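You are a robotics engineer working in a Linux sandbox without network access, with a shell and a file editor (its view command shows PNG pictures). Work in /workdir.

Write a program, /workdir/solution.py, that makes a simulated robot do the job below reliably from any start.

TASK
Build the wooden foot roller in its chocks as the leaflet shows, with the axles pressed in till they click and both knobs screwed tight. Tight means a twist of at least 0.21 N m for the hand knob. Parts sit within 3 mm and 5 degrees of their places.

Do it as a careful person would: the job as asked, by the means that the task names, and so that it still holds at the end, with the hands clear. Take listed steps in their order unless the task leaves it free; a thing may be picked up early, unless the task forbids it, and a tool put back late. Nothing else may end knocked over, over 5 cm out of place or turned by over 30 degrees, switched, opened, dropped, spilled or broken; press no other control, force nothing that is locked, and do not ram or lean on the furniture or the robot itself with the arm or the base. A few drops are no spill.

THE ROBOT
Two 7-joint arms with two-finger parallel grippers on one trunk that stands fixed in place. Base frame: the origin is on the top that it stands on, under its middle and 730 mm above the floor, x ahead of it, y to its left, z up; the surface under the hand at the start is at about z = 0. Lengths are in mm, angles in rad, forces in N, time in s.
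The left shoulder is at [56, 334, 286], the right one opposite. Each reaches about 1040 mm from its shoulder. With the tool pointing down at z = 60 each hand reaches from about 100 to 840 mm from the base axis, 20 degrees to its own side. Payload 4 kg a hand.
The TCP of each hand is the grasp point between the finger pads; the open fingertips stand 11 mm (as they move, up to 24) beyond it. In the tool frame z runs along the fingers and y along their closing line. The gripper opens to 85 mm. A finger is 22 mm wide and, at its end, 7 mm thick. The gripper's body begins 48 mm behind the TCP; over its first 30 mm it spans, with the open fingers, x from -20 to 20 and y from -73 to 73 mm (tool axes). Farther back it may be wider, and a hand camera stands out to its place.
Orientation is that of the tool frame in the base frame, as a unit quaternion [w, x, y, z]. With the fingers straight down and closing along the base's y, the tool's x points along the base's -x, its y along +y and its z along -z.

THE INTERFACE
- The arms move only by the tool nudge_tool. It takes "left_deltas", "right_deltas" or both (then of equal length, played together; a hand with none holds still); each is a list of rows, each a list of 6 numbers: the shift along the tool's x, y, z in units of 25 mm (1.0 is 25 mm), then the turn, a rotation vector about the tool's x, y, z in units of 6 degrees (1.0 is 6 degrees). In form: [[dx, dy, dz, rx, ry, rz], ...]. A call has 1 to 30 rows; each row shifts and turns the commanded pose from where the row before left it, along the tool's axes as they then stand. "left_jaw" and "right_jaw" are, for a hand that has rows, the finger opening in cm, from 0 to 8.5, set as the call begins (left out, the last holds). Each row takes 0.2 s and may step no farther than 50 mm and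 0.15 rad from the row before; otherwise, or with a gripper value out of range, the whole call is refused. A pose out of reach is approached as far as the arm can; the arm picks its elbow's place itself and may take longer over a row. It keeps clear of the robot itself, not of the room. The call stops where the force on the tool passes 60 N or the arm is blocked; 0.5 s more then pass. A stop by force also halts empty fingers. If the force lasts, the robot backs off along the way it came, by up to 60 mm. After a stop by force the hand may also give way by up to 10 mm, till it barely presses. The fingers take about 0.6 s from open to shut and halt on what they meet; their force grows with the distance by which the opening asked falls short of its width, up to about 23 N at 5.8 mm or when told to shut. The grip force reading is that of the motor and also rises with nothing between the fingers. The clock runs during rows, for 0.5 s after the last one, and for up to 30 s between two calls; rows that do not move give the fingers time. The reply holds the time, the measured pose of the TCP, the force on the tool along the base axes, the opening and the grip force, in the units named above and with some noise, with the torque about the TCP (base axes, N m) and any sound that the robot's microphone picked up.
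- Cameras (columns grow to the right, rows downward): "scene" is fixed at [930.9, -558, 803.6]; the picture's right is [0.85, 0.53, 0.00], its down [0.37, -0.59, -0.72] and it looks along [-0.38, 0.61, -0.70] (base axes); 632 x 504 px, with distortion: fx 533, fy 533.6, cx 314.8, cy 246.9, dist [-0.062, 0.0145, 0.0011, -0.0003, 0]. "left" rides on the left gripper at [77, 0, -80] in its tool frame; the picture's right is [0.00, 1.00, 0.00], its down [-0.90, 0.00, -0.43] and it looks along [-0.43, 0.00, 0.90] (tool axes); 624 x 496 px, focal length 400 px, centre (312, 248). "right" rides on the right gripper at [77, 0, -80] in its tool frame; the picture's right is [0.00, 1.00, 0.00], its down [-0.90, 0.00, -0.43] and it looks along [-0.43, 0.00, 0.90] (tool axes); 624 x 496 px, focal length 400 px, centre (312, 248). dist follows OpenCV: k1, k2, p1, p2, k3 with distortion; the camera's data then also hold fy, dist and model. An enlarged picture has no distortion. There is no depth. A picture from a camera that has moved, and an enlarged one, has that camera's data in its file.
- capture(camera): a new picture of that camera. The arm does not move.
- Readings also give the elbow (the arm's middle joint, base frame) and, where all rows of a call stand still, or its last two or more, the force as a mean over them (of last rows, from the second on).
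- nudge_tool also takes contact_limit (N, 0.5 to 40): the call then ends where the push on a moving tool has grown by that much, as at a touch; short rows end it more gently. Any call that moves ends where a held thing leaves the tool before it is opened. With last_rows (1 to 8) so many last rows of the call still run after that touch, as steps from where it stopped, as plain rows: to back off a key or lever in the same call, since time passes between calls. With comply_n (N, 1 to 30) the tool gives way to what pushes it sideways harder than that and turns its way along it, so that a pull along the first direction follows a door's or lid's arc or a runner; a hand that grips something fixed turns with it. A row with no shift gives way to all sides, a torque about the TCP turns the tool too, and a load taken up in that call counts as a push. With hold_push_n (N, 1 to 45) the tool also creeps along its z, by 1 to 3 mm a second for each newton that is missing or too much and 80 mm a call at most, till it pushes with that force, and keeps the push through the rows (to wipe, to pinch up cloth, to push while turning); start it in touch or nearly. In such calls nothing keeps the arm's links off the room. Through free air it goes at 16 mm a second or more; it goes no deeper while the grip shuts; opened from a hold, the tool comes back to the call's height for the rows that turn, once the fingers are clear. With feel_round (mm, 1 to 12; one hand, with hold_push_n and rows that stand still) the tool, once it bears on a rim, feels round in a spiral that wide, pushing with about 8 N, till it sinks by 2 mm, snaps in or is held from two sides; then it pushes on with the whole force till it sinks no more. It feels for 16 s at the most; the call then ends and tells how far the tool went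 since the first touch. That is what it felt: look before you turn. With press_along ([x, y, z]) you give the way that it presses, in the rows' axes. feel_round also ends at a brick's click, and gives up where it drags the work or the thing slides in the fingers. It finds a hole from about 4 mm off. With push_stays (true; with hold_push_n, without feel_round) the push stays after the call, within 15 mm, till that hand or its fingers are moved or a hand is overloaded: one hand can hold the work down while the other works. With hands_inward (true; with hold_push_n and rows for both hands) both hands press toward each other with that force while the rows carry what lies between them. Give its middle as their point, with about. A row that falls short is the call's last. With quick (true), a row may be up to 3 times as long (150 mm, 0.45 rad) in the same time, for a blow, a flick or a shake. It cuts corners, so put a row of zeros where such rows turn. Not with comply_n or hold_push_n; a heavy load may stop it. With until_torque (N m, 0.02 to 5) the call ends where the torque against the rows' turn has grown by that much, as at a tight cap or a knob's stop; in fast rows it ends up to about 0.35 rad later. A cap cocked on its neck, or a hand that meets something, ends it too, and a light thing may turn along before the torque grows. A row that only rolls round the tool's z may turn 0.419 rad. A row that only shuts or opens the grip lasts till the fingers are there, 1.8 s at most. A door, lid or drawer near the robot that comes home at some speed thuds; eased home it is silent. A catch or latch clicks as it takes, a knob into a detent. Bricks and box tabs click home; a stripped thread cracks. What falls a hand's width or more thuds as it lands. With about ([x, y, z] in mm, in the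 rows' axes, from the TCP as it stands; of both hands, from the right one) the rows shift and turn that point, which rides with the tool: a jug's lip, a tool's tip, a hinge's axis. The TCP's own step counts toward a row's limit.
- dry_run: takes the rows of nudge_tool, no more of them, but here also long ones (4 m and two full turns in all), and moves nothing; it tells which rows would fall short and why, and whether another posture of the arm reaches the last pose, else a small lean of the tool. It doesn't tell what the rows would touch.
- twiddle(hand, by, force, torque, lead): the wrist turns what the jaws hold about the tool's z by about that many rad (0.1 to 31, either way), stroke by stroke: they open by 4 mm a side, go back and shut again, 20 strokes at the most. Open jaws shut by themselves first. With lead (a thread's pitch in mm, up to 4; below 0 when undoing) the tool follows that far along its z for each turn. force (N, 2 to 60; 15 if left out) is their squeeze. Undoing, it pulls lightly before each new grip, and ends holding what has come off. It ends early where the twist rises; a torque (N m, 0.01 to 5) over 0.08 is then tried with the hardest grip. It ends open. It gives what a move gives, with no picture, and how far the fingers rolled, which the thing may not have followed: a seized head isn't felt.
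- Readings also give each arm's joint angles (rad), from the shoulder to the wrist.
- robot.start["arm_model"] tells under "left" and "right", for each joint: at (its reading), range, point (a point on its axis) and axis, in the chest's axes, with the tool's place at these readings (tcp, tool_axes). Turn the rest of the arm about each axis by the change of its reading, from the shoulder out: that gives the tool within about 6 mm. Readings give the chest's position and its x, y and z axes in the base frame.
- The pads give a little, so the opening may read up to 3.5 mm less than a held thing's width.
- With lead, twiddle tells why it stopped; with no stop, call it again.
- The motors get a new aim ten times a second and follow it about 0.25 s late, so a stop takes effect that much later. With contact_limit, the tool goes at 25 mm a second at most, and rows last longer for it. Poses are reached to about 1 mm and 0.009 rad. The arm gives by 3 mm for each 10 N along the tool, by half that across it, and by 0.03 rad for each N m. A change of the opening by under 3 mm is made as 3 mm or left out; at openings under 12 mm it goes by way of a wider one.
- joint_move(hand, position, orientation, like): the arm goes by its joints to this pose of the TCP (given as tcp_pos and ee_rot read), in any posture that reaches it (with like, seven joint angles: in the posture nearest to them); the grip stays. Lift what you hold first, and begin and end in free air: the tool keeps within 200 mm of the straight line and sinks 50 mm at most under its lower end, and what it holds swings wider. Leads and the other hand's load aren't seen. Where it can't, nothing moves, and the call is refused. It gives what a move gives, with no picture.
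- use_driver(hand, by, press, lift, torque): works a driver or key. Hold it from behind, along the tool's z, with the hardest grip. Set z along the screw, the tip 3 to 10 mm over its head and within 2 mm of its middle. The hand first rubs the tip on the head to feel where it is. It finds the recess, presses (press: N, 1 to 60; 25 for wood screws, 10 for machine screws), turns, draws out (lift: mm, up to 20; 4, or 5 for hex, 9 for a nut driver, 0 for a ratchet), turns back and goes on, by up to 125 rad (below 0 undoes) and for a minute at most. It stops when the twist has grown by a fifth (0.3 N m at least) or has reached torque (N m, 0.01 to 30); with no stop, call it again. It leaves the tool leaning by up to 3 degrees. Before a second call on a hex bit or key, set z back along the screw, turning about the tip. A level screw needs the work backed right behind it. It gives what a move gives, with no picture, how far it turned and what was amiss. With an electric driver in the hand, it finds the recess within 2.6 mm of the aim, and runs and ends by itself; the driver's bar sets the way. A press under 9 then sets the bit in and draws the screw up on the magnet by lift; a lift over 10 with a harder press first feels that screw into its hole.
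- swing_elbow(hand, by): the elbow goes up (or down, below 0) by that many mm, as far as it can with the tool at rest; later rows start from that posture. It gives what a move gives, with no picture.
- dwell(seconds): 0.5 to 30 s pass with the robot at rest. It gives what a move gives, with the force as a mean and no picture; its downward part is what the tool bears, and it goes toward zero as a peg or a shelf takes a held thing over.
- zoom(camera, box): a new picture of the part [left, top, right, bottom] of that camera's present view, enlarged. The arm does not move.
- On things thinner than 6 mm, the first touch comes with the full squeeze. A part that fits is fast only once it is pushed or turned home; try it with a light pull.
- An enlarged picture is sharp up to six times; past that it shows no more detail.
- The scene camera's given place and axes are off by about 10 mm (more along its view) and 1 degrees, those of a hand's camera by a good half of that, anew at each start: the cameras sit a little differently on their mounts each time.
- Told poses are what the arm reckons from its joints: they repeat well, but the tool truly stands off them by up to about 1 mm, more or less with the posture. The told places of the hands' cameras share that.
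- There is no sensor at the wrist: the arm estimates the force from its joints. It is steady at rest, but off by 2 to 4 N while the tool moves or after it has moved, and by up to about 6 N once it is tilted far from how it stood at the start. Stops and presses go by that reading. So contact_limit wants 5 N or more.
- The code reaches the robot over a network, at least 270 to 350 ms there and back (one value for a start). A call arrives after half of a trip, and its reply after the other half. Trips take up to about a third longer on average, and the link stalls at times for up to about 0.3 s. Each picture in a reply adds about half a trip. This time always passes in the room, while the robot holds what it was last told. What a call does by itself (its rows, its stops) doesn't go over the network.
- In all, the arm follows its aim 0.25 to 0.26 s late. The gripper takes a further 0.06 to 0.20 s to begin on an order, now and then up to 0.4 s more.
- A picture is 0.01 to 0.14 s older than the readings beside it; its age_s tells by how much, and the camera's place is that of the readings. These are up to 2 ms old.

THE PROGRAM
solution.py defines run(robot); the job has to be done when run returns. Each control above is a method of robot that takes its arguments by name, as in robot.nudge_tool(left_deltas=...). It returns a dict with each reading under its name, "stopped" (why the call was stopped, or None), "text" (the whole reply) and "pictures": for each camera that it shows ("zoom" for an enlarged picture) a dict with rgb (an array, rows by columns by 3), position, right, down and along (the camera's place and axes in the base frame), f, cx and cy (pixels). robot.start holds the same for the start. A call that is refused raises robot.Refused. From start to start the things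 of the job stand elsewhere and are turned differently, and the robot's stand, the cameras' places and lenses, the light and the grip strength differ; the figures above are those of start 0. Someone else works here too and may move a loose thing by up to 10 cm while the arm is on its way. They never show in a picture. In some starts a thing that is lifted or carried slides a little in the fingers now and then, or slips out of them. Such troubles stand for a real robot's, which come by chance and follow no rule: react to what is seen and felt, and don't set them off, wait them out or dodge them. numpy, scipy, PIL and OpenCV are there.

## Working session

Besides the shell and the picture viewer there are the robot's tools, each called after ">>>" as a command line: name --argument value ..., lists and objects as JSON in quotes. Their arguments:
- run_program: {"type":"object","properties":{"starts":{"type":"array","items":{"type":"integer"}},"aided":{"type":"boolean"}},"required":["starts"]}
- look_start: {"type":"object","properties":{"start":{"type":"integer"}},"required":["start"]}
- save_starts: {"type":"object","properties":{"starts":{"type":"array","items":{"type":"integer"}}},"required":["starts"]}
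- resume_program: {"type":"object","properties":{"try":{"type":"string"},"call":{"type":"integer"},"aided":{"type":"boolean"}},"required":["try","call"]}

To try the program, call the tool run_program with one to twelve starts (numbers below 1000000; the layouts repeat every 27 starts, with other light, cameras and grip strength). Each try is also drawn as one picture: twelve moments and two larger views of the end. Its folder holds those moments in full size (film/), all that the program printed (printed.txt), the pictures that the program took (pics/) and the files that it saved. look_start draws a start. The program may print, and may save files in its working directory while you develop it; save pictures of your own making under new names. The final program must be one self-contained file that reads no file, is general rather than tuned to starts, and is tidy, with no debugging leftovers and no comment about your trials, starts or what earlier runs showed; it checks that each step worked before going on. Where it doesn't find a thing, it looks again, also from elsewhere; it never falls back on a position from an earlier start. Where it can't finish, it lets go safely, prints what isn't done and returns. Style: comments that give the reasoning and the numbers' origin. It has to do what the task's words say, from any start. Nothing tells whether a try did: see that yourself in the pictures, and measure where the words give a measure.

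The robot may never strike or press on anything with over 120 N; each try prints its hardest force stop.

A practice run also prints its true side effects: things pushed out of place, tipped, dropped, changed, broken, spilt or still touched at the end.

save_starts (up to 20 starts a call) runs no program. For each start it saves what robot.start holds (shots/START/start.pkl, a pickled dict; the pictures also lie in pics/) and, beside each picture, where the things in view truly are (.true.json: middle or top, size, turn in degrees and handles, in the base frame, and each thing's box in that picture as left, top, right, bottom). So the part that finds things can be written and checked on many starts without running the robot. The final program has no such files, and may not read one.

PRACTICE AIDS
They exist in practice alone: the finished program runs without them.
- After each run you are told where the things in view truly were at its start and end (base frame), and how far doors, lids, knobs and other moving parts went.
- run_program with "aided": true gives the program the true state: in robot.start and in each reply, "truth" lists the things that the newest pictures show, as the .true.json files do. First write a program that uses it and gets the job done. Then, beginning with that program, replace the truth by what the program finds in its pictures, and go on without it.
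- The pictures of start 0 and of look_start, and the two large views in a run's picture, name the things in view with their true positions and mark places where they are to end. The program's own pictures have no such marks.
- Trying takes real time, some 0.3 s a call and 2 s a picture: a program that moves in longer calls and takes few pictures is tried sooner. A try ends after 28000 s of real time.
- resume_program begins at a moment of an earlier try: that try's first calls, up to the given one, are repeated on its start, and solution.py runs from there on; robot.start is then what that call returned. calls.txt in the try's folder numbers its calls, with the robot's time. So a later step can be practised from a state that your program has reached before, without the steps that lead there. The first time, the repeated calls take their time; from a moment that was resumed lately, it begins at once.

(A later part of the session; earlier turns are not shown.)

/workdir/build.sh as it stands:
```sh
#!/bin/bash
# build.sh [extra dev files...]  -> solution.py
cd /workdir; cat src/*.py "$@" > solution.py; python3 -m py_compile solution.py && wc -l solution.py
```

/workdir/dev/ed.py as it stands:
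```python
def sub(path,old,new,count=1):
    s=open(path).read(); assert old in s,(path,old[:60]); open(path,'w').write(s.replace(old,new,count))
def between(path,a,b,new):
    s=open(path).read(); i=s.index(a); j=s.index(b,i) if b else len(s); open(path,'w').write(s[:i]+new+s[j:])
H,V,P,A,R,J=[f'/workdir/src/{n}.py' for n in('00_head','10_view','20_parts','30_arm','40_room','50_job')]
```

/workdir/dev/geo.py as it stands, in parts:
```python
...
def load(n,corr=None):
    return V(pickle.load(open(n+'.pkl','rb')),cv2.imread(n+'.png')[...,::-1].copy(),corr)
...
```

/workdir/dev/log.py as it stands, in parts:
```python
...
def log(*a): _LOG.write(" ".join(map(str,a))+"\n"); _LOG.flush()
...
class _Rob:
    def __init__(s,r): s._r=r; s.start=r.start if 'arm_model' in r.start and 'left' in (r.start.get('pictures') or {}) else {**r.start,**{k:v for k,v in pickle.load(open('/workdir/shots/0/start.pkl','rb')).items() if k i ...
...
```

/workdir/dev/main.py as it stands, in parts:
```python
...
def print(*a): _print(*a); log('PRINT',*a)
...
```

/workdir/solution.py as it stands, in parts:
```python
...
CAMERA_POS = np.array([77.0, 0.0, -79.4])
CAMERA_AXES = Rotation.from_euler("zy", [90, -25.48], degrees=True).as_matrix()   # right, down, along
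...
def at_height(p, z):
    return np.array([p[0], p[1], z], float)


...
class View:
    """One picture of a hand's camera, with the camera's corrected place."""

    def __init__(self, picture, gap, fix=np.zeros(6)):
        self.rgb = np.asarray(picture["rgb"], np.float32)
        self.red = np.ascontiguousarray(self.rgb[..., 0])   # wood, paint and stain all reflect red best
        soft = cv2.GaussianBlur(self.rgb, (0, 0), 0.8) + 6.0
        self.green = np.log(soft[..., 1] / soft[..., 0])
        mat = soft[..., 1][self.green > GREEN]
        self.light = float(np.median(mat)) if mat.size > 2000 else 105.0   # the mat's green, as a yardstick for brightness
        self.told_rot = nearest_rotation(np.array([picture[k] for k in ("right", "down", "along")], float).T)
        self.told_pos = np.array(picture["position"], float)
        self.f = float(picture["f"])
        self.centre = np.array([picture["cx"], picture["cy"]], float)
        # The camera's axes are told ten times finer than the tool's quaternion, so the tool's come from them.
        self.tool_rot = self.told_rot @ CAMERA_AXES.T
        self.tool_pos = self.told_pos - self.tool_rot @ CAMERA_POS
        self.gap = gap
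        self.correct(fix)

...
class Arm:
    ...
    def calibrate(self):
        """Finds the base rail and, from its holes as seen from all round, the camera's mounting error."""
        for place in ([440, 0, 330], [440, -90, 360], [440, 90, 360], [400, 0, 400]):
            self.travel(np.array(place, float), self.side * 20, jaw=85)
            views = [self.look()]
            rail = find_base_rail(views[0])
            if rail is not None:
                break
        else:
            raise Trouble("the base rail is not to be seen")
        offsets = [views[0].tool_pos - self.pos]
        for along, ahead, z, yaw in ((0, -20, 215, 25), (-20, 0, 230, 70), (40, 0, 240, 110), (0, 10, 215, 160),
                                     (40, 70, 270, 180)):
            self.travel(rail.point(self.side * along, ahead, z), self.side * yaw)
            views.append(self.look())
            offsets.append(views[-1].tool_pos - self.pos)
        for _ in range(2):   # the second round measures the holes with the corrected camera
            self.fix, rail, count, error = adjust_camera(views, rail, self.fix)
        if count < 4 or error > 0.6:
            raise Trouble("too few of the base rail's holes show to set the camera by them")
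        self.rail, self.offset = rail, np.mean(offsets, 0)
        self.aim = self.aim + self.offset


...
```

```bash
cd /workdir; cat dev/ev.sh dev/lg.sh; grep -n '## taps\|## take\|## sight\|PRINT' runs/024_start69/log.txt | cut -c1-220 | head -40; grep '## taps axle' runs/024_*/log.txt | cut -c1-150
```

```text
# ev.sh RUN [from] [to] : the events of a run, compact
grep -n -E '^(##|PRINT|STATE)|heard|out of reach|feel_round<' runs/$1/log.txt | python3 -c "
import sys,re
L=[l.rstrip() for l in sys.stdin]; out=[]
for l in L:
    n=int(l.split(':')[0])
    if not int('${2:-0}')<=n<=int('${3:-99999}'): continue
    if '## survey' in l:
        P=re.findall(r\"'(\w+\[[^']*)'\",l); l=f'{n}:survey {len(P)} '+' '.join(p for p in P if '][' in p or abs(float(p.split(',')[2].strip(' ]'))-{'axl':76,'spa':59,'kno':24}.get(p[:3],35))>1)+' '+l[l.index('missing'):]
    if '## choose' in l: continue
    if l.endswith('turn 0 along -1.0 ends False cost 0') : continue
    l=re.sub(r'\{.*?\} ->|F\[.*?\]|## |the commanded.*','',l) if 'survey' not in l else l
    print(l[:${4:-170}])
"
# lg.sh RUN from to [width]: raw log lines, compact
sed -n "$2,$3p" runs/$1/log.txt | sed -E "s/'contact_limit': /CL/; s/stopped in row ([0-9]+) \((right|left) hand\):/r\1/; s/the commanded pose.*//; s/'(right|left)_jaw': /jaw/; s/ off \[.*//; s/<_l2|<g//g; s/the (right|left) tool went since the first touch/went/" | cut -c1-${4:-150}
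57:## sight axle[438.1, -366.5, 76.0]
64:## take True right yaw -90 tilt 0 turn 0 along -1.0 ends False cost 26 load [ 0.5 -0.  14.5]
69:## taps axle 0 [0.2 0.5]
81:## sight axle[438.3, -321.6, 76.0]
88:## take True right yaw -90 tilt 0 turn 0 along -1.0 ends False cost 26 load [ 0.1 -0.  14.1]
96:## taps axle 10 -1 [ 0.3 -0.2]
105:## sight axle[438.2, -276.6, 76.0]
112:## take True right yaw -90 tilt 0 turn 0 along -1.0 ends False cost 26 load [-0.8  0.  14.4]
117:## taps axle 0 [-0.3  0.7]
128:## sight axle[438.1, -228.7, 76.0]
135:## take True right yaw -240 tilt 0 turn 0 along -1.0 ends False cost 39 load [ 2.4 -0.  15. ]
215:## taps axle 10 11 10 10 10 10 10 10 10 10 10 10 9 9 9 9 9 8 8 8 7 7 6 6 6 5 [-0.9  5.4]
222:PRINT Setback: an axle has toppled in the fingers.
302:## sight axle[437.6, -185.3, 76.0]
309:## take True right yaw -130 tilt 0 turn 0 along -1.0 ends False cost 26 load [-0.6  0.  15.1]
314:## taps axle 0 [0.7 0.2]
326:## sight axle[649.1, 104.5, 16.0][0.24, 0.97, 0.0]
335:## take True left yaw 76 tilt 0 turn 0 along -50 ends False cost 25 load [-50.5  -0.   21.3]
429:## taps axle 10 10 10 10 9 10 10 9 10 9 9 9 9 9 9 8 8 8 8 8 8 7 7 6 6 6 5 [1.9 5.1]
439:PRINT Setback: an axle has toppled in the fingers.
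521:## sight axle[644.6, -12.2, 16.0][0.36, -0.93, -0.0]
522:## take False right yaw 111 tilt 0 turn 0 along 20 ends False cost 1 load None
528:## sight axle[644.7, -11.6, 16.0][0.36, -0.93, -0.0]
536:PRINT Setback: the fingers shut to 0 mm where 8 were expected.
609:## sight axle[654.3, -8.7, 16.0][0.38, -0.92, -0.0]
610:## take False right yaw -248 tilt 0 turn 0 along 20 ends False cost 26 load None
616:## sight axle[655.0, -8.0, 16.0][0.36, -0.93, -0.0]
624:PRINT Setback: the fingers shut to 0 mm where 8 were expected.
697:## sight axle[664.3, -4.7, 16.0][0.36, -0.93, -0.0]
698:## take False right yaw 111 tilt 0 turn 0 along -10 ends False cost 1 load None
704:## sight axle[663.3, -4.7, 16.0][0.38, -0.92, -0.0]
712:PRINT Setback: the fingers shut to 0 mm where 8 were expected.
785:## sight axle[668.6, -2.1, 16.0][0.38, -0.92, -0.0]
786:## take False right yaw -248 tilt 0 turn 0 along 30 ends False cost 1 load None
792:## sight axle[669.4, -1.6, 16.0][0.38, -0.92, -0.0]
800:PRINT Setback: the fingers shut to 0 mm where 8 were expected.
873:## sight axle[678.8, 1.2, 16.0][0.38, -0.92, -0.0]
874:## take False right yaw -248 tilt 0 turn 0 along -40 ends False cost 1 load None
880:## sight axle[678.8, 1.2, 16.0][0.38, -0.92, -0.0]
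888:PRINT Setback: the fingers shut to 0 mm where 8 were expected.
runs/024_start46/log.txt:## taps axle -1 [-0.5 -0.2]
runs/024_start46/log.txt:## taps axle 0 [ 0.1 -0.2]
runs/024_start46/log.txt:## taps axle 0 [-0.2  0.3]
runs/024_start46/log.txt:## taps axle 0 [-0.1  0.1]
runs/024_start46/log.txt:## taps axle -1 [ 0.3 -0.1]
runs/024_start66/log.txt:## taps axle 0 [ 0.1 -0.5]
runs/024_start66/log.txt:## taps axle -0 [-0.   0.8]
runs/024_start66/log.txt:## taps axle -1 [-0.   0.3]
runs/024_start66/log.txt:## taps axle 38 23 [0.4 2.2]
runs/024_start66/log.txt:## taps axle -0 [ 0.2 -0.5]
runs/024_start67/log.txt:## taps axle -0 [ 0.  -0.2]
runs/024_start67/log.txt:## taps axle 0 [-0.4  0.3]
runs/024_start67/log.txt:## taps axle 0 [0.1 0.3]
runs/024_start67/log.txt:## taps axle 1 [0.3 0.2]
runs/024_start67/log.txt:## taps axle 0 [-0.1 -0.2]
runs/024_start68/log.txt:## taps axle 10 11 0 [ 0. -1.]
runs/024_start68/log.txt:## taps axle 1 [-0.5  0. ]
runs/024_start68/log.txt:## taps axle 10 11 -1 [-0.5 -1. ]
runs/024_start68/log.txt:## taps axle 0 [0.2 0. ]
runs/024_start68/log.txt:## taps axle 0 [ 0.3 -0.2]
runs/024_start69/log.txt:## taps axle 0 [0.2 0.5]
runs/024_start69/log.txt:## taps axle 10 -1 [ 0.3 -0.2]
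runs/024_start69/log.txt:## taps axle 0 [-0.3  0.7]
runs/024_start69/log.txt:## taps axle 10 11 10 10 10 10 10 10 10 10 10 10 9 9 9 9 9 8 8 8 7 7 6 6 6 5 [-0.9  5.4]
runs/024_start69/log.txt:## taps axle 0 [0.7 0.2]
runs/024_start69/log.txt:## taps axle 10 10 10 10 9 10 10 9 10 9 9 9 9 9 9 8 8 8 8 8 8 7 7 6 6 6 5 [1.9 5.1]
runs/024_start70/log.txt:## taps axle 0 [-0.3  0.4]
runs/024_start70/log.txt:## taps axle -1 [-0.6 -0.1]
runs/024_start70/log.txt:## taps axle 9 11 11 0 [-0.9  1.6]
runs/024_start70/log.txt:## taps axle 0 [-0.4 -0.7]
runs/024_start70/log.txt:## taps axle 1 [-0.2  0.2]
runs/024_start71/log.txt:## taps axle 0 [ 0.3 -0.3]
runs/024_start71/log.txt:## taps axle 0 [0. 0.]
runs/024_start71/log.txt:## taps axle 0 [-0.5 -0.8]
runs/024_start71/log.txt:## taps axle 0 [ 0.5 -0. ]
runs/024_start71/log.txt:## taps axle -1 [0.1 0.2]
runs/024_start72/log.txt:## taps axle 0 [ 0.6 -0.2]
runs/024_start72/log.txt:## taps axle 0 [-0.1  1.1]
runs/024_start72/log.txt:## taps axle 11 11 -0 [ 0.5 -1.2]
runs/024_start72/log.txt:## taps axle -1 [ 0.5 -0.7]
runs/024_start72/log.txt:## taps axle 0 [0.2 0.3]
```

```bash
cd /workdir; bash dev/lg.sh 024_start69 118 146 170; echo; n=$(grep -n 'taps axle 38' runs/024_start66/log.txt | cut -d: -f1); bash dev/lg.sh 024_start66 $((n-22)) $((n+22)) 170
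```

```text
185.6 r press_axle<fit<advance   -> [533.2, 26.1, 91.7] y-89.7 F[-0.2, -0.8, -0.5] gap 8.1 
186.6 r rise<press_axle<fit   -> [533.9, 26.5, 91.4] y-89.7 F[-0.1, -1.3, 6.0] gap 8.1 
187.7 r rise<press_axle<fit   -> [534.1, 26.7, 90.5] y-89.7 F[-1.7, -3.0, 10.6] gap 8.1 ['heard: snap']
188.8 r rise<press_axle<fit   -> [533.2, 25.6, 90.5] y-89.7 F[0.7, -1.6, -1.8] gap 8.1 
190.7 r set_jaw<release<fit  {jaw2.4} -> [533.0, 26.0, 91.3] y-89.7 F[0.3, -0.5, -0.9] gap 23.6 
## choose right axle[437.5, -231.6, 76.0] cost 9 yaw -240.0 Slot(kind='axle', place=40.0, bottom=16.0)
192.3 r rise<travel<take   -> [532.8, 26.0, 205.2] y-89.7 F[-0.6, -0.6, -3.1] gap 23.6 
197.4 r travel<take  {jaw2.4} -> [437.0, -231.5, 205.0] y119.7 F[1.4, -0.6, -0.7] gap 23.6 
198.7 r travel<take   -> [436.1, -231.5, 200.3] y119.8 F[0.8, -0.1, -1.4] gap 23.6 
   PIC v029 sight
## sight axle[438.1, -228.7, 76.0]
200.4 r descend<take   -> [437.7, -228.7, 200.6] y119.8 F[0.3, 0.3, -1.5] gap 23.6 
205.7 r touches<descend<take  {CL7.0} -> [437.0, -228.5, 90.8] y119.7 F[0.0, -2.6, -1.3] gap 23.6 
207.3 r set_jaw<close_on<take  {jaw0.0} -> [437.0, -228.5, 91.0] y119.8 F[0.0, -1.9, -1.4] gap 8.1 
208.9 r rise<take   -> [437.2, -228.4, 115.7] y119.8 F[0.1, 0.7, -2.2] gap 8.1 
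210.8 r rise<take   -> [437.8, -228.6, 259.4] y119.9 F[1.1, -1.6, -2.9] gap 8.1 
   PIC v030 take
## take True right yaw -240 tilt 0 turn 0 along -1.0 ends False cost 39 load [ 2.4 -0.  15. ]
216.5 r travel<lower<press_axle   -> [533.8, 63.1, 258.3] y-90.1 F[-0.5, -1.1, -0.8] gap 8.1 
218.3 r travel<lower<press_axle   -> [533.5, 62.1, 134.0] y-89.7 F[-0.4, -1.0, -0.9] gap 8.1 
219.4 r tap_home<_t2<lower   -> [533.3, 62.3, 134.1] y-89.7 F[-0.4, -1.0, -0.9] gap 8.1 
222.1 r touches<t3<tap_home  {CL7.0} -> [533.7, 63.0, 102.4] y-89.7 F[1.2, -1.1, -0.4] gap 8.1 ['r10 TOUCH']
223.2 r rise<tap_home<_t2   -> [533.1, 62.4, 116.9] y-89.7 F[0.2, -1.9, -2.2] gap 8.1 
224.2 r tap_home<_t2<lower   -> [533.1, 62.7, 117.2] y-89.7 F[-0.1, -2.0, -2.2] gap 8.1 
226.2 r touches<t3<tap_home  {CL7.0} -> [533.1, 63.8, 102.6] y-89.7 F[-0.3, -0.5, -0.9] gap 8.1 ['r6 TOUCH']
227.2 r rise<tap_home<_t2   -> [532.8, 63.0, 117.0] y-89.7 F[-0.1, -0.3, -0.9] gap 8.1 
228.3 r tap_home<_t2<lower   -> [533.4, 60.6, 117.3] y-89.7 F[0.6, 0.2, -0.1] gap 8.1 
230.3 r touches<t3<tap_home  {CL7.0} -> [533.1, 60.4, 102.5] y-89.7 F[1.1, -1.0, -0.2] gap 8.1 ['r6 TOUCH']
231.4 r rise<tap_home<_t2   -> [532.9, 59.8, 116.8] y-89.7 F[0.7, -1.4, -2.4] gap 8.1 

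185.4 r rise<press_axle<fit   -> [532.7, -75.4, 91.1] y-89.8 F[-0.9, 1.0, -0.6] gap 7.9 
187.4 r set_jaw<release<fit  {jaw2.4} -> [532.6, -75.7, 92.0] y-89.8 F[-0.4, -0.3, -0.3] gap 24.0 
## choose right axle[437.1, -330.4, 76.0] cost 1 yaw -90.0 Slot(kind='axle', place=40.0, bottom=16.0)
189.1 r rise<travel<take   -> [532.8, -75.6, 205.5] y-89.8 F[0.7, -1.1, -0.5] gap 24.0 
191.5 r travel<take  {jaw2.4} -> [436.9, -331.2, 205.2] y-89.8 F[0.0, 1.2, 0.5] gap 24.0 
192.8 r travel<take   -> [437.3, -330.7, 200.9] y-89.8 F[-0.2, 0.7, 1.0] gap 24.0 
   PIC v029 sight
## sight axle[437.8, -330.0, 76.0]
194.5 r descend<take   -> [437.9, -330.2, 201.0] y-89.8 F[-0.6, 0.4, 0.8] gap 24.0 
199.9 r touches<descend<take  {CL7.0} -> [438.0, -330.0, 91.0] y-90.2 F[-1.1, -0.2, 0.7] gap 24.0 
202.0 r set_jaw<close_on<take  {jaw0.0} -> [437.9, -329.9, 91.2] y-90.2 F[-0.8, -0.3, 0.6] gap 7.9 
203.6 r rise<take   -> [437.9, -329.6, 115.9] y-90.2 F[-0.4, 0.0, -1.5] gap 7.9 
205.4 r rise<take   -> [437.9, -329.9, 259.1] y-90.2 F[-0.2, -0.3, -1.2] gap 7.9 
   PIC v030 take
## take True right yaw -90 tilt 0 turn 0 along -1.0 ends False cost 25 load [-0.3 -0.  15.2]
209.3 r travel<lower<press_axle   -> [533.2, -36.0, 260.1] y-90.2 F[0.3, -0.6, 0.0] gap 7.9 
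211.2 r travel<lower<press_axle   -> [533.7, -33.4, 145.5] y-89.7 F[-2.0, 0.1, 14.7] gap 7.9 
212.2 r tap_home<_t2<lower   -> [533.7, -33.4, 145.5] y-89.7 F[-2.0, 0.1, 14.8] gap 7.9 
214.0 r touches<t3<tap_home  {CL7.0} -> [533.1, -32.4, 130.3] y-89.6 F[1.0, 0.0, -1.4] gap 7.9 ['r5 TOUCH']
215.8 r rise<tap_home<_t2   -> [533.1, -30.9, 143.9] y-89.6 F[0.9, -0.7, 0.0] gap 7.9 
216.9 r tap_home<_t2<lower   -> [533.3, -32.5, 145.4] y-89.7 F[0.7, -0.2, -0.5] gap 7.9 
219.3 r touches<t3<tap_home  {CL7.0} -> [532.9, -32.6, 115.6] y-89.6 F[-0.2, -0.7, 1.6] gap 7.9 ['r8 TOUCH']
## taps axle 38 23 [0.4 2.2]
220.4 r press_axle<fit<advance   -> [532.9, -32.5, 115.6] y-89.6 F[-0.1, -0.8, 1.6] gap 7.9 
221.4 r rise<press_axle<fit   -> [533.1, -32.3, 115.3] y-89.6 F[-0.6, -1.3, 7.6] gap 7.9 
222.4 r rise<press_axle<fit   -> [533.1, -34.6, 113.2] y-89.7 F[-3.1, -4.7, 11.5] gap 7.9 ['heard: snap']
223.4 r rise<press_axle<fit   -> [533.0, -34.5, 113.2] y-89.7 F[-0.3, -3.1, 0.2] gap 7.9 
225.3 r set_jaw<release<fit  {jaw2.4} -> [533.5, -33.1, 114.1] y-89.7 F[-0.1, -1.1, -0.2] gap 24.0 
## choose right axle[437.1, -285.4, 76.0] cost 1 yaw -90.0 Slot(kind='axle', place=80.0, bottom=16.0)
226.8 r rise<travel<take   -> [533.2, -32.7, 205.4] y-89.7 F[0.1, 0.0, -0.6] gap 24.0 
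229.1 r travel<take  {jaw2.4} -> [437.1, -285.7, 205.8] y-90.2 F[-0.6, -0.4, 0.7] gap 24.0 
230.3 r travel<take   -> [437.0, -285.6, 201.1] y-90.2 F[-0.4, -0.5, 1.0] gap 24.0 
   PIC v031 sight
## sight axle[437.9, -285.1, 76.0]
232.1 r descend<take   -> [438.0, -285.0, 201.4] y-90.2 F[-0.6, -0.3, 0.8] gap 24.0 
237.5 r touches<descend<take  {CL7.0} -> [438.1, -285.3, 90.7] y-90.2 F[0.1, -0.6, 1.0] gap 24.0 
239.5 r set_jaw<close_on<take  {jaw0.0} -> [438.1, -285.4, 91.0] y-89.7 F[0.5, -0.5, 1.4] gap 7.9 
241.1 r rise<take   -> [437.5, -285.7, 115.7] y-89.7 F[0.5, -0.2, -1.8] gap 7.9 
243.0 r rise<take   -> [437.6, -285.2, 259.3] y-90.1 F[-0.1, 0.1, -1.0] gap 7.9 
   PIC v032 take
## take True right yaw -90 tilt 0 turn 0 along -1.0 ends False cost 25 load [ 0. -0. 15.]
246.9 r travel<lower<press_axle   -> [533.2, 3.9, 260.0] y-89.7 F[-1.0, -1.0, -0.2] gap 7.9 
248.9 r travel<lower<press_axle   -> [532.6, 4.6, 135.7] y-89.7 F[-0.5, -1.2, 0.4] gap 7.9 
249.9 r tap_home<_t2<lower   -> [532.5, 4.6, 135.9] y-89.7 F[-0.4, -1.3, 0.4] gap 7.9 
253.0 r touches<t3<tap_home  {CL7.0} -> [532.6, 4.4, 91.9] y-89.7 F[0.2, -0.5, 1.3] gap 7.9 ['r11 TOUCH']
```

```bash
cd /workdir; grep -n 'PIC.*take\|## choose' runs/024_start69/log.txt | head -14 | cut -c1-160; python3 - <<'E'
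from PIL import Image
ims=[Image.open(f'runs/024_start69/v{n:03d}.png').crop((212,170,412,420)).resize((400,500),Image.LANCZOS) for n in (24,26,28,30)]
o=Image.new('RGB',(1600,500))
for i,m in enumerate(ims): o.paste(m,(400*i,0))
o.save('tmp/o.png')
E
```

```text
52:## choose right axle[437.5, -366.6, 76.0] cost 20 yaw -90.0 Slot(kind='axle', place=-80.0, bottom=16.0)
63:   PIC v024 take off [ 0.07  2.08 -0.36]
76:## choose right axle[437.5, -321.6, 76.0] cost 1 yaw -90.0 Slot(kind='axle', place=-40.0, bottom=16.0)
87:   PIC v026 take off [-0.05  2.14 -0.12]
100:## choose right axle[437.5, -276.6, 76.0] cost 1 yaw -90.0 Slot(kind='axle', place=0.0, bottom=16.0)
111:   PIC v028 take off [0.18 2.31 0.01]
123:## choose right axle[437.5, -231.6, 76.0] cost 9 yaw -240.0 Slot(kind='axle', place=40.0, bottom=16.0)
134:   PIC v030 take off [ 2.04 -5.58 -0.55]
298:## choose right axle[437.9, -186.3, 76.0] cost 1 yaw -130.0 Slot(kind='axle', place=40.0, bottom=16.0)
308:   PIC v062 take off [ 2.64  1.62 -0.22]
320:## choose None
517:## choose None
523:## choose None
605:## choose None
```

View /workdir/tmp/o.png

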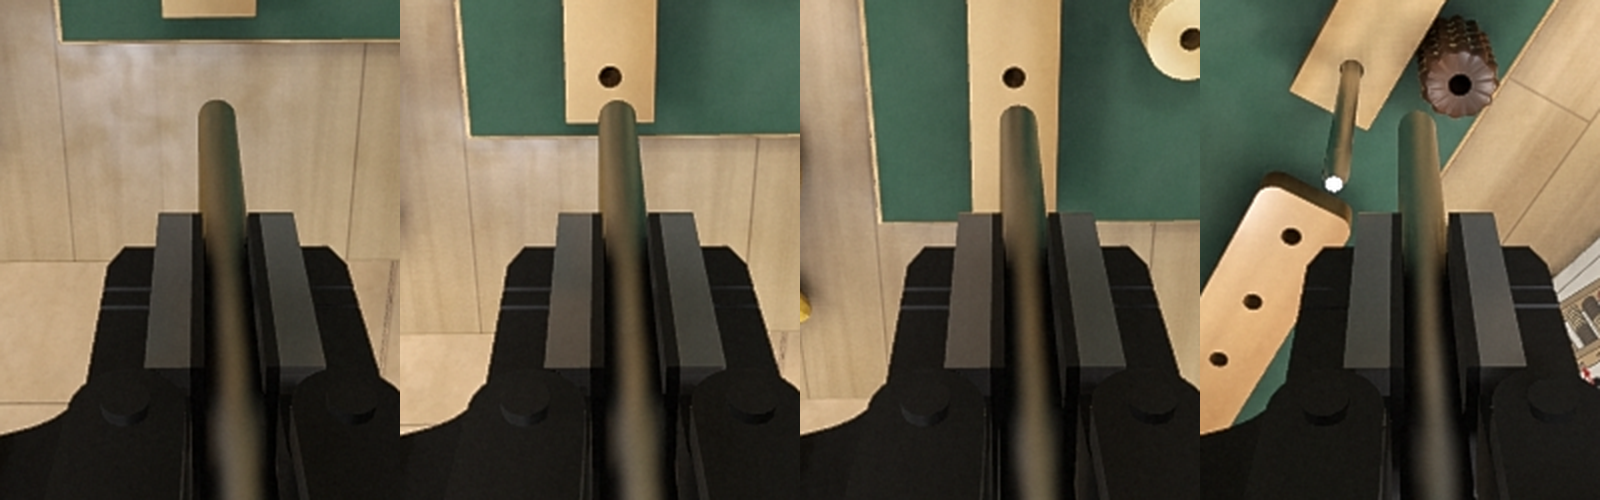

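```bash
cd /workdir; cat > tmp/offs.py <<'E'
import pickle,glob,numpy as np,sys
from scipy.spatial.transform import Rotation as Ro
for run in sorted(glob.glob('runs/02[04]_*')+glob.glob('runs/01[5-9]_*')):
    D=[pickle.load(open(f,'rb')) for f in sorted(glob.glob(run+'/v*.pkl'))]
    for h in('left','right'):
        A=[];b=[];rs=[]
        for d in D:
            if d.get('hand')!=h or 'state' not in d: continue
            s=d['state']; R=Ro.from_quat(np.roll(s[h+'_ee_rot'],-1)).as_matrix(); p=np.array(s[h+'_tcp_pos'])
            A.append(np.c_[np.eye(3),R]); b.append(np.array(d['position'])-p)
            C=np.array([d[k] for k in('right','down','along')]).T
            rs.append(Ro.from_matrix((R.T@C)@Ro.from_euler("zy",[90,-25.48],degrees=True).as_matrix().T).as_rotvec(degrees=True))
        if len(A)<8: continue
        A=np.concatenate(A); b=np.concatenate(b)
        A2=np.r_[A,np.c_[np.eye(3),np.zeros((3,3))]*np.array([[0],[0],[3]])]; x=np.linalg.lstsq(A2,np.r_[b,0,0,0],rcond=None)[0]
        print(run[5:],h[0],'base',x[:3].round(2),'tool',x[3:].round(2),'res',np.std(A@x-b).round(2),'rot',np.mean(rs,0).round(2),'f',D[0]['f'] if 0 else '')
E
python3 tmp/offs.py | tail -50
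```

```text
015_start29 l base [-0.82  0.43  0.  ] tool [ 7.691e+01  1.000e-02 -7.946e+01] res 0.25 rot [ 0.02  0.01 -0.03] f 
015_start29 r base [-0.01  0.06  0.  ] tool [ 7.682e+01 -6.000e-02 -7.936e+01] res 0.34 rot [-0.    0.02 -0.03] f 
015_start39 l base [-0.96  0.82  0.  ] tool [ 7.706e+01  3.000e-02 -7.930e+01] res 0.26 rot [ 0.    0.04 -0.11] f 
015_start39 r base [0. 0. 0.] tool [ 76.97  -0.13 -79.21] res 0.28 rot [-0.   -0.01 -0.09] f 
016_start28 l base [-0.64 -0.85  0.02] tool [ 7.688e+01  4.000e-02 -7.925e+01] res 0.32 rot [ 0.01  0.08 -0.07] f 
016_start28 r base [ 0.01 -0.12  0.  ] tool [ 76.82  -0.19 -79.29] res 0.29 rot [-0.01 -0.07 -0.07] f 
016_start29 l base [-0.88  0.09  0.01] tool [ 7.665e+01 -3.000e-02 -7.944e+01] res 0.29 rot [ 0.02  0.   -0.03] f 
016_start29 r base [-0.19  0.03  0.  ] tool [ 7.692e+01  4.000e-02 -7.939e+01] res 0.29 rot [-0.02  0.01 -0.03] f 
018_start28 l base [-0.47 -1.03 -0.  ] tool [ 76.74   0.2  -79.27] res 0.3 rot [ 0.01  0.08 -0.07] f 
018_start28 r base [-0.23 -0.16  0.01] tool [ 7.684e+01  3.000e-02 -7.925e+01] res 0.29 rot [-0.   -0.07 -0.07] f 
018_start29 l base [-0.77  0.33 -0.01] tool [ 7.690e+01  7.000e-02 -7.943e+01] res 0.28 rot [ 0.02  0.01 -0.04] f 
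018_start29 r base [-0.09  0.09 -0.04] tool [ 7.684e+01 -7.000e-02 -7.944e+01] res 0.29 rot [-0.02  0.   -0.05] f 
019_start30 l base [-0.46 -0.74  0.  ] tool [ 7.687e+01  3.000e-02 -7.952e+01] res 0.3 rot [ 0.01 -0.06  0.01] f 
019_start30 r base [-0.05 -0.17  0.01] tool [ 7.688e+01 -6.000e-02 -7.945e+01] res 0.27 rot [-0.01  0.08  0.03] f 
019_start32 l base [ 1.1  -0.51  0.01] tool [ 76.89   0.18 -79.32] res 0.32 rot [ 0.04 -0.07 -0.05] f 
019_start32 r base [ 0.11 -0.17  0.02] tool [ 7.676e+01  2.000e-02 -7.934e+01] res 0.29 rot [-0.04  0.1  -0.04] f 
019_start37 l base [-0.6   0.73  0.  ] tool [ 76.87   0.19 -79.3 ] res 0.3 rot [ 0.11 -0.01 -0.03] f 
019_start37 r base [-0.02  0.18  0.  ] tool [ 7.682e+01 -7.000e-02 -7.924e+01] res 0.27 rot [-0.11  0.01 -0.01] f 
019_start49 l base [ 1.11  0.5  -0.02] tool [ 76.87   0.11 -79.33] res 0.3 rot [0.03 0.04 0.05] f 
019_start49 r base [ 0.27 -0.07 -0.02] tool [ 7.694e+01 -5.000e-02 -7.922e+01] res 0.27 rot [-0.02 -0.04  0.05] f 
020_start46 l base [0.83 0.25 0.  ] tool [ 7.673e+01  5.000e-02 -7.942e+01] res 0.28 rot [ 0.04 -0.05 -0.02] f 
020_start46 r base [ 0.14 -0.06  0.  ] tool [ 7.686e+01  1.000e-02 -7.934e+01] res 0.25 rot [-0.06  0.07 -0.08] f 
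020_start52 l base [0.22 1.01 0.  ] tool [ 7.677e+01  6.000e-02 -7.953e+01] res 0.25 rot [ 0.   -0.01 -0.07] f 
020_start52 r base [0.09 0.05 0.  ] tool [ 7.694e+01 -1.000e-02 -7.942e+01] res 0.26 rot [ 0.    0.04 -0.07] f 
020_start61 l base [-0.75  0.56 -0.01] tool [ 7.685e+01  2.000e-02 -7.936e+01] res 0.29 rot [ 0.03 -0.02 -0.07] f 
020_start61 r base [-0.14  0.15  0.  ] tool [ 76.8    0.08 -79.39] res 0.26 rot [-0.04  0.02 -0.06] f 
020_start63 l base [-0.39 -0.9   0.01] tool [ 76.73  -0.14 -79.4 ] res 0.25 rot [ 0.03 -0.04  0.03] f 
020_start63 r base [-0.01 -0.11  0.  ] tool [ 76.89  -0.1  -79.5 ] res 0.26 rot [-0.02  0.06  0.03] f 
020_start64 l base [-0.76 -0.61 -0.  ] tool [ 76.99   0.09 -79.34] res 0.26 rot [ 0.01  0.   -0.02] f 
020_start64 r base [-0.17 -0.08  0.01] tool [ 7.684e+01 -6.000e-02 -7.924e+01] res 0.26 rot [-0.01  0.02 -0.02] f 
020_start65 l base [ 0.72 -0.71  0.  ] tool [ 7.692e+01  4.000e-02 -7.930e+01] res 0.27 rot [-0.03 -0.03 -0.01] f 
020_start65 r base [ 0.11 -0.15  0.  ] tool [ 76.72  -0.08 -79.17] res 0.27 rot [ 0.03  0.03 -0.  ] f 
020_start74 l base [ 0.72  0.82 -0.01] tool [ 7.679e+01  1.000e-02 -7.931e+01] res 0.27 rot [0.05 0.05 0.08] f 
020_start74 r base [0.29 0.04 0.01] tool [ 76.38  -0.14 -78.27] res 0.29 rot [-0.06 -0.01  0.06] f 
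024_start46 l base [ 0.99  0.36 -0.  ] tool [ 76.87   0.19 -79.38] res 0.27 rot [ 0.04 -0.05 -0.04] f 
024_start46 r base [ 0.09 -0.09 -0.  ] tool [ 7.699e+01  5.000e-02 -7.934e+01] res 0.24 rot [-0.03  0.06 -0.07] f 
024_start66 l base [0.54 0.6  0.01] tool [ 76.8    0.1  -79.45] res 0.23 rot [ 0.03  0.02 -0.03] f 
024_start66 r base [ 0.21  0.06 -0.02] tool [ 76.81  -0.1  -79.52] res 0.28 rot [-0.03 -0.   -0.04] f 
024_start67 l base [ 0.57 -0.65 -0.02] tool [ 7.678e+01 -1.000e-02 -7.936e+01] res 0.26 rot [-0.02  0.07  0.04] f 
024_start67 r base [ 0.1  -0.33  0.  ] tool [ 7.702e+01 -5.000e-02 -7.934e+01] res 0.28 rot [-0.01 -0.06  0.02] f 
024_start68 l base [-0.08  1.01  0.02] tool [ 7.574e+01 -1.000e-02 -7.716e+01] res 0.25 rot [-0.    0.02  0.08] f 
024_start68 r base [-0.   -0.01  0.  ] tool [ 7.705e+01  3.000e-02 -7.940e+01] res 0.27 rot [-0.   -0.03  0.09] f 
024_start69 l base [ 0.99  1.01 -0.  ] tool [ 76.92   0.29 -79.28] res 0.31 rot [ 0.01  0.1  -0.01] f 
024_start69 r base [ 0.2   0.02 -0.02] tool [ 8.112e+01  1.000e-02 -7.724e+01] res 0.29 rot [-0.   -0.07 -0.01] f 
024_start70 l base [-0.65  0.62 -0.01] tool [ 77.05   0.13 -79.4 ] res 0.28 rot [0.06 0.01 0.08] f 
024_start70 r base [-0.14  0.2   0.  ] tool [ 7.688e+01 -5.000e-02 -7.928e+01] res 0.23 rot [-0.04 -0.02  0.06] f 
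024_start71 l base [ 1.33  0.52 -0.  ] tool [ 76.96   0.28 -79.27] res 0.29 rot [-0.    0.04  0.  ] f 
024_start71 r base [ 0.19  0.06 -0.02] tool [ 7.727e+01  3.000e-02 -7.902e+01] res 0.28 rot [ 0.02 -0.04 -0.02] f 
024_start72 l base [ 0.19 -0.9  -0.02] tool [ 7.686e+01 -2.000e-02 -7.944e+01] res 0.27 rot [ 0.08 -0.05 -0.03] f 
024_start72 r base [ 0.03 -0.2   0.  ] tool [ 7.689e+01 -4.000e-02 -7.937e+01] res 0.27 rot [-0.07  0.07 -0.03] f 
```

```bash
cd /workdir; cat > tmp/offs2.py <<'E'
import pickle,glob,numpy as np
from scipy.spatial.transform import Rotation as Ro
K=set()
for n in range(40):
    s=pickle.load(open(f'shots/{n}/start.pkl','rb')); o=[]
    for h in('left','right'):
        p=s['pictures'][h]; K.add((tuple(sorted(p.keys())),p['rgb'].shape,p['cx'],p['cy']))
        R=Ro.from_quat(np.roll(s[h+'_ee_rot'],-1)).as_matrix()
        t=R.T@(np.array(p['position'])-s[h+'_tcp_pos'])-[77,0,-79.4]
        o.append(f"{t.round(1) if np.linalg.norm(t)>1.6 else '-'} f{p['f']:.0f}")
    print(n,*o,end=' | ')
print(); print(K)
for run in('024_start68','024_start69','020_start74','024_start70'):
    for h in('left','right'):
        for f in sorted(glob.glob(f'runs/{run}/v*.pkl'))[::-1]:
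            d=pickle.load(open(f,'rb'))
            if d['hand']==h: print(run,h,d['fix'][:3].round(1),np.degrees(d['fix'][3:]).round(2)); break
E
python3 tmp/offs2.py; grep -n 'View(\|tool_pos' -r dev/*.py src | cut -c1-170
```

```text
0 - f400 - f400 | 1 - f400 - f400 | 2 - f400 - f400 | 3 - f400 - f400 | 4 [-1.4  0.5  1.5] f400 - f400 | 5 - f400 - f400 | 6 - f400 [-1.4  0.1  2.1] f400 | 7 - f400 - f400 | 8 - f400 - f400 | 9 - f400 - f400 | 10 - f400 - f400 | 11 - f400 - f400 | 12 - f400 - f400 | 13 - f400 - f400 | 14 - f400 - f400 | 15 - f400 - f400 | 16 - f400 - f400 | 17 - f400 - f400 | 18 - f400 - f400 | 19 - f400 - f400 | 20 - f400 - f400 | 21 - f400 - f400 | 22 [-0.8 -0.7  4. ] f400 - f400 | 23 - f400 - f400 | 24 - f400 - f400 | 25 - f400 - f400 | 26 - f400 - f400 | 27 - f400 - f400 | 28 - f400 - f400 | 29 - f400 - f400 | 30 - f400 - f400 | 31 - f400 - f400 | 32 - f400 - f400 | 33 - f400 - f400 | 34 - f400 - f400 | 35 - f400 - f400 | 36 - f400 - f400 | 37 - f400 - f400 | 38 - f400 - f400 | 39 - f400 - f400 | 
{(('age_s', 'along', 'cx', 'cy', 'down', 'f', 'position', 'rgb', 'right'), (496, 624, 3), 312.0, 248.0)}
024_start68 left [  7.5  -4.1 -17.1] [-0.57 -0.58  0.19]
024_start68 right [ 7.4 -1.7 10.5] [0.17 0.05 0.41]
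024_start69 left [-7.4 -2.5  1.7] [-0.32  0.01 -0.03]
024_start69 right [-3.9 11.7  0.8] [-0.49  0.07  0.16]
020_start74 left [ 3.3 -1.6 -1. ] [ 0.36  0.08 -0.05]
020_start74 right [ -0.    0.6 -15.3] [-0.29 -0.82  0.21]
024_start70 left [ -0.2 -10.3  -4.7] [-0.11 -0.18 -0.08]
024_start70 right [-5.6  3.1 17.7] [ 0.29  0.54 -0.12]
dev/e6.py:16:    vs=[v]; offs=[v.tool_pos-a.pos]
dev/e6.py:18:        a.move(rail.point(s*al,ah,z),s*yaw,rest=1); vs.append(a.look()); offs.append(vs[-1].tool_pos-a.pos)
dev/log.py:37:    pickle.dump(d,open(name+'.pkl','wb')); log('   PIC',name,tag,'off',(v.tool_pos-self.pos).round(2)); v.name=name; v.truth=self.robot.truth
dev/off.py:14:    v=View(d,st[h+'_finger_gap'],fx if fix is None else fix); v.truth=d.get('truth'); v.name=n; v.d=d; v.rail=rail; return v
dev/off.py:16:    d=pickle.load(open(f'/workdir/shots/{s}/start.pkl','rb')); return View(d['pictures'][h],d[h+'_finger_gap'])
src/10_view.py:49:        self.tool_pos = self.told_pos - self.tool_rot @ CAMERA_POS
src/10_view.py:83:                uv = self.pixel(self.tool_pos + corners @ self.tool_rot.T)
src/30_arm.py:227:        return View(self.robot.capture(camera=self.hand)["pictures"][self.hand], self.gap, self.fix)
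src/30_arm.py:239:        offsets = [views[0].tool_pos - self.pos]
src/30_arm.py:244:            offsets.append(views[-1].tool_pos - self.pos)
```

```bash
cd /workdir; cat > tmp/p.py <<'E'
from ed import *
sub(V,'''    def __init__(self, picture, gap, fix=np.zeros(6)):''','''    def __init__(self, picture, tool_pos, gap, fix):''')
sub(V,'''        self.tool_pos = self.told_pos - self.tool_rot @ CAMERA_POS
        self.gap = gap
''','''        self.tool_pos, self.gap = tool_pos, gap
''')
sub(A,'''[self.hand], self.gap, self.fix)''','''[self.hand], self.pos, self.gap, self.fix)''')
sub(A,'''        offsets = [views[0].tool_pos - self.pos]
''','')
sub(A,'''            offsets.append(views[-1].tool_pos - self.pos)
''','')
sub(A,'''        self.rail, self.offset = rail, np.mean(offsets, 0)
        self.aim = self.aim + self.offset''','''        # The camera's told place is off the TCP's reading by its mount, which turns with the tool, and by a level offset.
        terms = np.concatenate([np.c_[np.eye(3, 2), view.tool_rot] for view in views])
        spans = np.concatenate([view.told_pos - view.tool_pos for view in views])
        self.rail, self.offset = rail, at_height(np.linalg.lstsq(terms, spans, rcond=None)[0], 0)
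        self.aim = self.aim + self.offset''')
sub('/workdir/dev/off.py',"View(d,st[h+'_finger_gap'],","View(d,np.array(st[h+'_tcp_pos']),st[h+'_finger_gap'],")
sub('/workdir/dev/off.py',"View(d['pictures'][h],d[h+'_finger_gap'])","View(d['pictures'][h],np.array(d[h+'_tcp_pos']),d[h+'_finger_gap'],np.zeros(6))")
sub('/workdir/dev/log.py',",tag,'off',(v.tool_pos-self.pos).round(2))",",tag)")
E
PYTHONPATH=dev python3 tmp/p.py; ./build.sh; cat dev/off.py; cat > tmp/offs3.py <<'E'
import sys; sys.path.insert(0,'dev')
import pickle,glob,numpy as np
from solution import *
for run in sorted(glob.glob('runs/024_*')):
    D=[pickle.load(open(f,'rb')) for f in sorted(glob.glob(run+'/v*.pkl'))]
    for h in('left','right'):
        o=[]
        for sel in([d for d in D if d['hand']==h and d['tag']=='calibrate'],[d for d in D if d['hand']==h]):
            A=np.concatenate([np.c_[np.eye(3,2),np.array([d[k] for k in('right','down','along')]).T@CAMERA_AXES.T] for d in sel]); b=np.concatenate([np.array(d['position'])-d['state'][h+'_tcp_pos'] for d in sel])
            x=np.linalg.lstsq(A,b,rcond=None)[0]; o+=[x.round(2).tolist(),np.std(A@x-b).round(2)]
        print(run[5:],h[0],*o)
E
PYTHONPATH=. python3 tmp/offs3.py
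```

```text
1718 solution.py
import glob,pickle,sys,os,time
import numpy as np,cv2
for _f in sorted(glob.glob('/workdir/src/*.py')): exec(compile(open(_f).read(),_f,'exec'),globals())
def load(n,fix=None):
    d=pickle.load(open(n+'.pkl','rb')); d['rgb']=cv2.imread(n+'.png')[...,::-1]; h=d['hand']; st=d['state']; rail=None
    if 'fix' in d:
        fx=d['fix']; rail=d['rail'] and Rail(*d['rail'])
        if rail is None:
            for f in sorted(glob.glob(os.path.dirname(n)+'/v*.pkl')):
                e=pickle.load(open(f,'rb'))
                if e['hand']==h and e['rail']: fx=e['fix']; rail=Rail(*e['rail']); break
    else:
        x=np.load(os.path.dirname(n)+f'/fix_{h[0]}.npy'); fx=x[:6]; rail=Rail(x[6:9],x[9])
    v=View(d,np.array(st[h+'_tcp_pos']),st[h+'_finger_gap'],fx if fix is None else fix); v.truth=d.get('truth'); v.name=n; v.d=d; v.rail=rail; return v
def shot(s,h):
    d=pickle.load(open(f'/workdir/shots/{s}/start.pkl','rb')); return View(d['pictures'][h],np.array(d[h+'_tcp_pos']),d[h+'_finger_gap'],np.zeros(6))
def surveys():
    out={}
    for d in sorted(glob.glob('/workdir/runs/008*')): out[d[-11:]]=[load(f'{d}/{h}{i}') for h in 'lr' for i in range(7)]
    for d in sorted(glob.glob('/workdir/runs/009*')): out[d[-11:]]=[load(f'{d}/v{i:03d}') for i in range(1,21)]
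    return out
def truths(vs):
    th={}
    for v in vs:
        for t in v.truth or []: th[(t['name'],tuple(np.round(np.array(t['centre'])/4)))]=t
    return list(th.values())
def tile(ims,cols,out):
    h=max(i.shape[0] for i in ims); w=max(i.shape[1] for i in ims); M=np.zeros(((len(ims)+cols-1)//cols*h,cols*w,3),np.uint8)
    for k,i in enumerate(ims): M[k//cols*h:k//cols*h+i.shape[0],k%cols*w:k%cols*w+i.shape[1]]=np.clip(i,0,255)
    cv2.imwrite(out,M[...,::-1])Traceback (most recent call last):
  File "/workdir/tmp/offs3.py", line 3, in <module>
    from solution import *
  File "/workdir/solution.py", line 9, in <module>
    import cv2
ModuleNotFoundError: No module named 'cv2'
```

```bash
cd /workdir; echo $PYTHONPATH; sed -i "1s/.*/import sys; sys.path.insert(0,'.')/" tmp/offs3.py; python3 tmp/offs3.py
```

```text
024_start46 l [1.13, 0.55, 76.92, 0.23, -79.49] 0.21 [1.06, 0.45, 76.87, 0.25, -79.45] 0.25
024_start46 r [0.03, -0.0, 77.03, 0.07, -79.28] 0.24 [0.15, 0.02, 76.98, 0.15, -79.25] 0.22
024_start66 l [0.58, 0.59, 76.77, 0.05, -79.41] 0.23 [0.55, 0.62, 76.85, 0.11, -79.43] 0.2
024_start66 r [0.18, 0.09, 76.98, 0.08, -79.52] 0.28 [0.2, 0.03, 76.83, 0.0, -79.5] 0.25
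024_start67 l [0.46, -0.8, 76.99, -0.16, -79.17] 0.17 [0.6, -0.75, 76.79, -0.03, -79.25] 0.24
024_start67 r [0.11, -0.37, 76.99, -0.13, -79.39] 0.28 [0.1, -0.41, 77.02, -0.08, -79.41] 0.26
024_start68 l [-0.09, 0.9, 75.69, -0.02, -77.11] 0.31 [-0.1, 0.91, 75.69, -0.12, -77.14] 0.23
024_start68 r [-0.0, 0.03, 77.05, -0.27, -79.49] 0.26 [0.03, 0.02, 76.98, -0.11, -79.44] 0.25
024_start69 l [0.92, 0.82, 76.93, 0.31, -79.1] 0.16 [0.97, 0.84, 76.89, 0.28, -79.15] 0.27
024_start69 r [0.18, -0.2, 81.24, 0.09, -77.27] 0.18 [0.21, -0.06, 81.09, 0.01, -77.32] 0.26
024_start70 l [-0.65, 0.64, 77.1, 0.02, -79.35] 0.19 [-0.63, 0.64, 77.08, -0.05, -79.38] 0.25
024_start70 r [-0.15, 0.24, 76.86, -0.13, -79.44] 0.2 [-0.1, 0.2, 76.85, -0.1, -79.31] 0.21
024_start71 l [1.18, 0.64, 76.93, 0.28, -79.25] 0.2 [1.24, 0.52, 77.02, 0.2, -79.21] 0.27
024_start71 r [-0.03, 0.02, 77.45, 0.23, -79.14] 0.2 [0.11, -0.06, 77.31, 0.1, -79.06] 0.25
024_start72 l [0.19, -0.72, 77.03, 0.01, -79.57] 0.23 [0.29, -0.78, 76.89, 0.01, -79.49] 0.24
024_start72 r [0.17, -0.07, 76.85, 0.05, -79.33] 0.2 [0.15, -0.09, 76.88, -0.01, -79.28] 0.24
```

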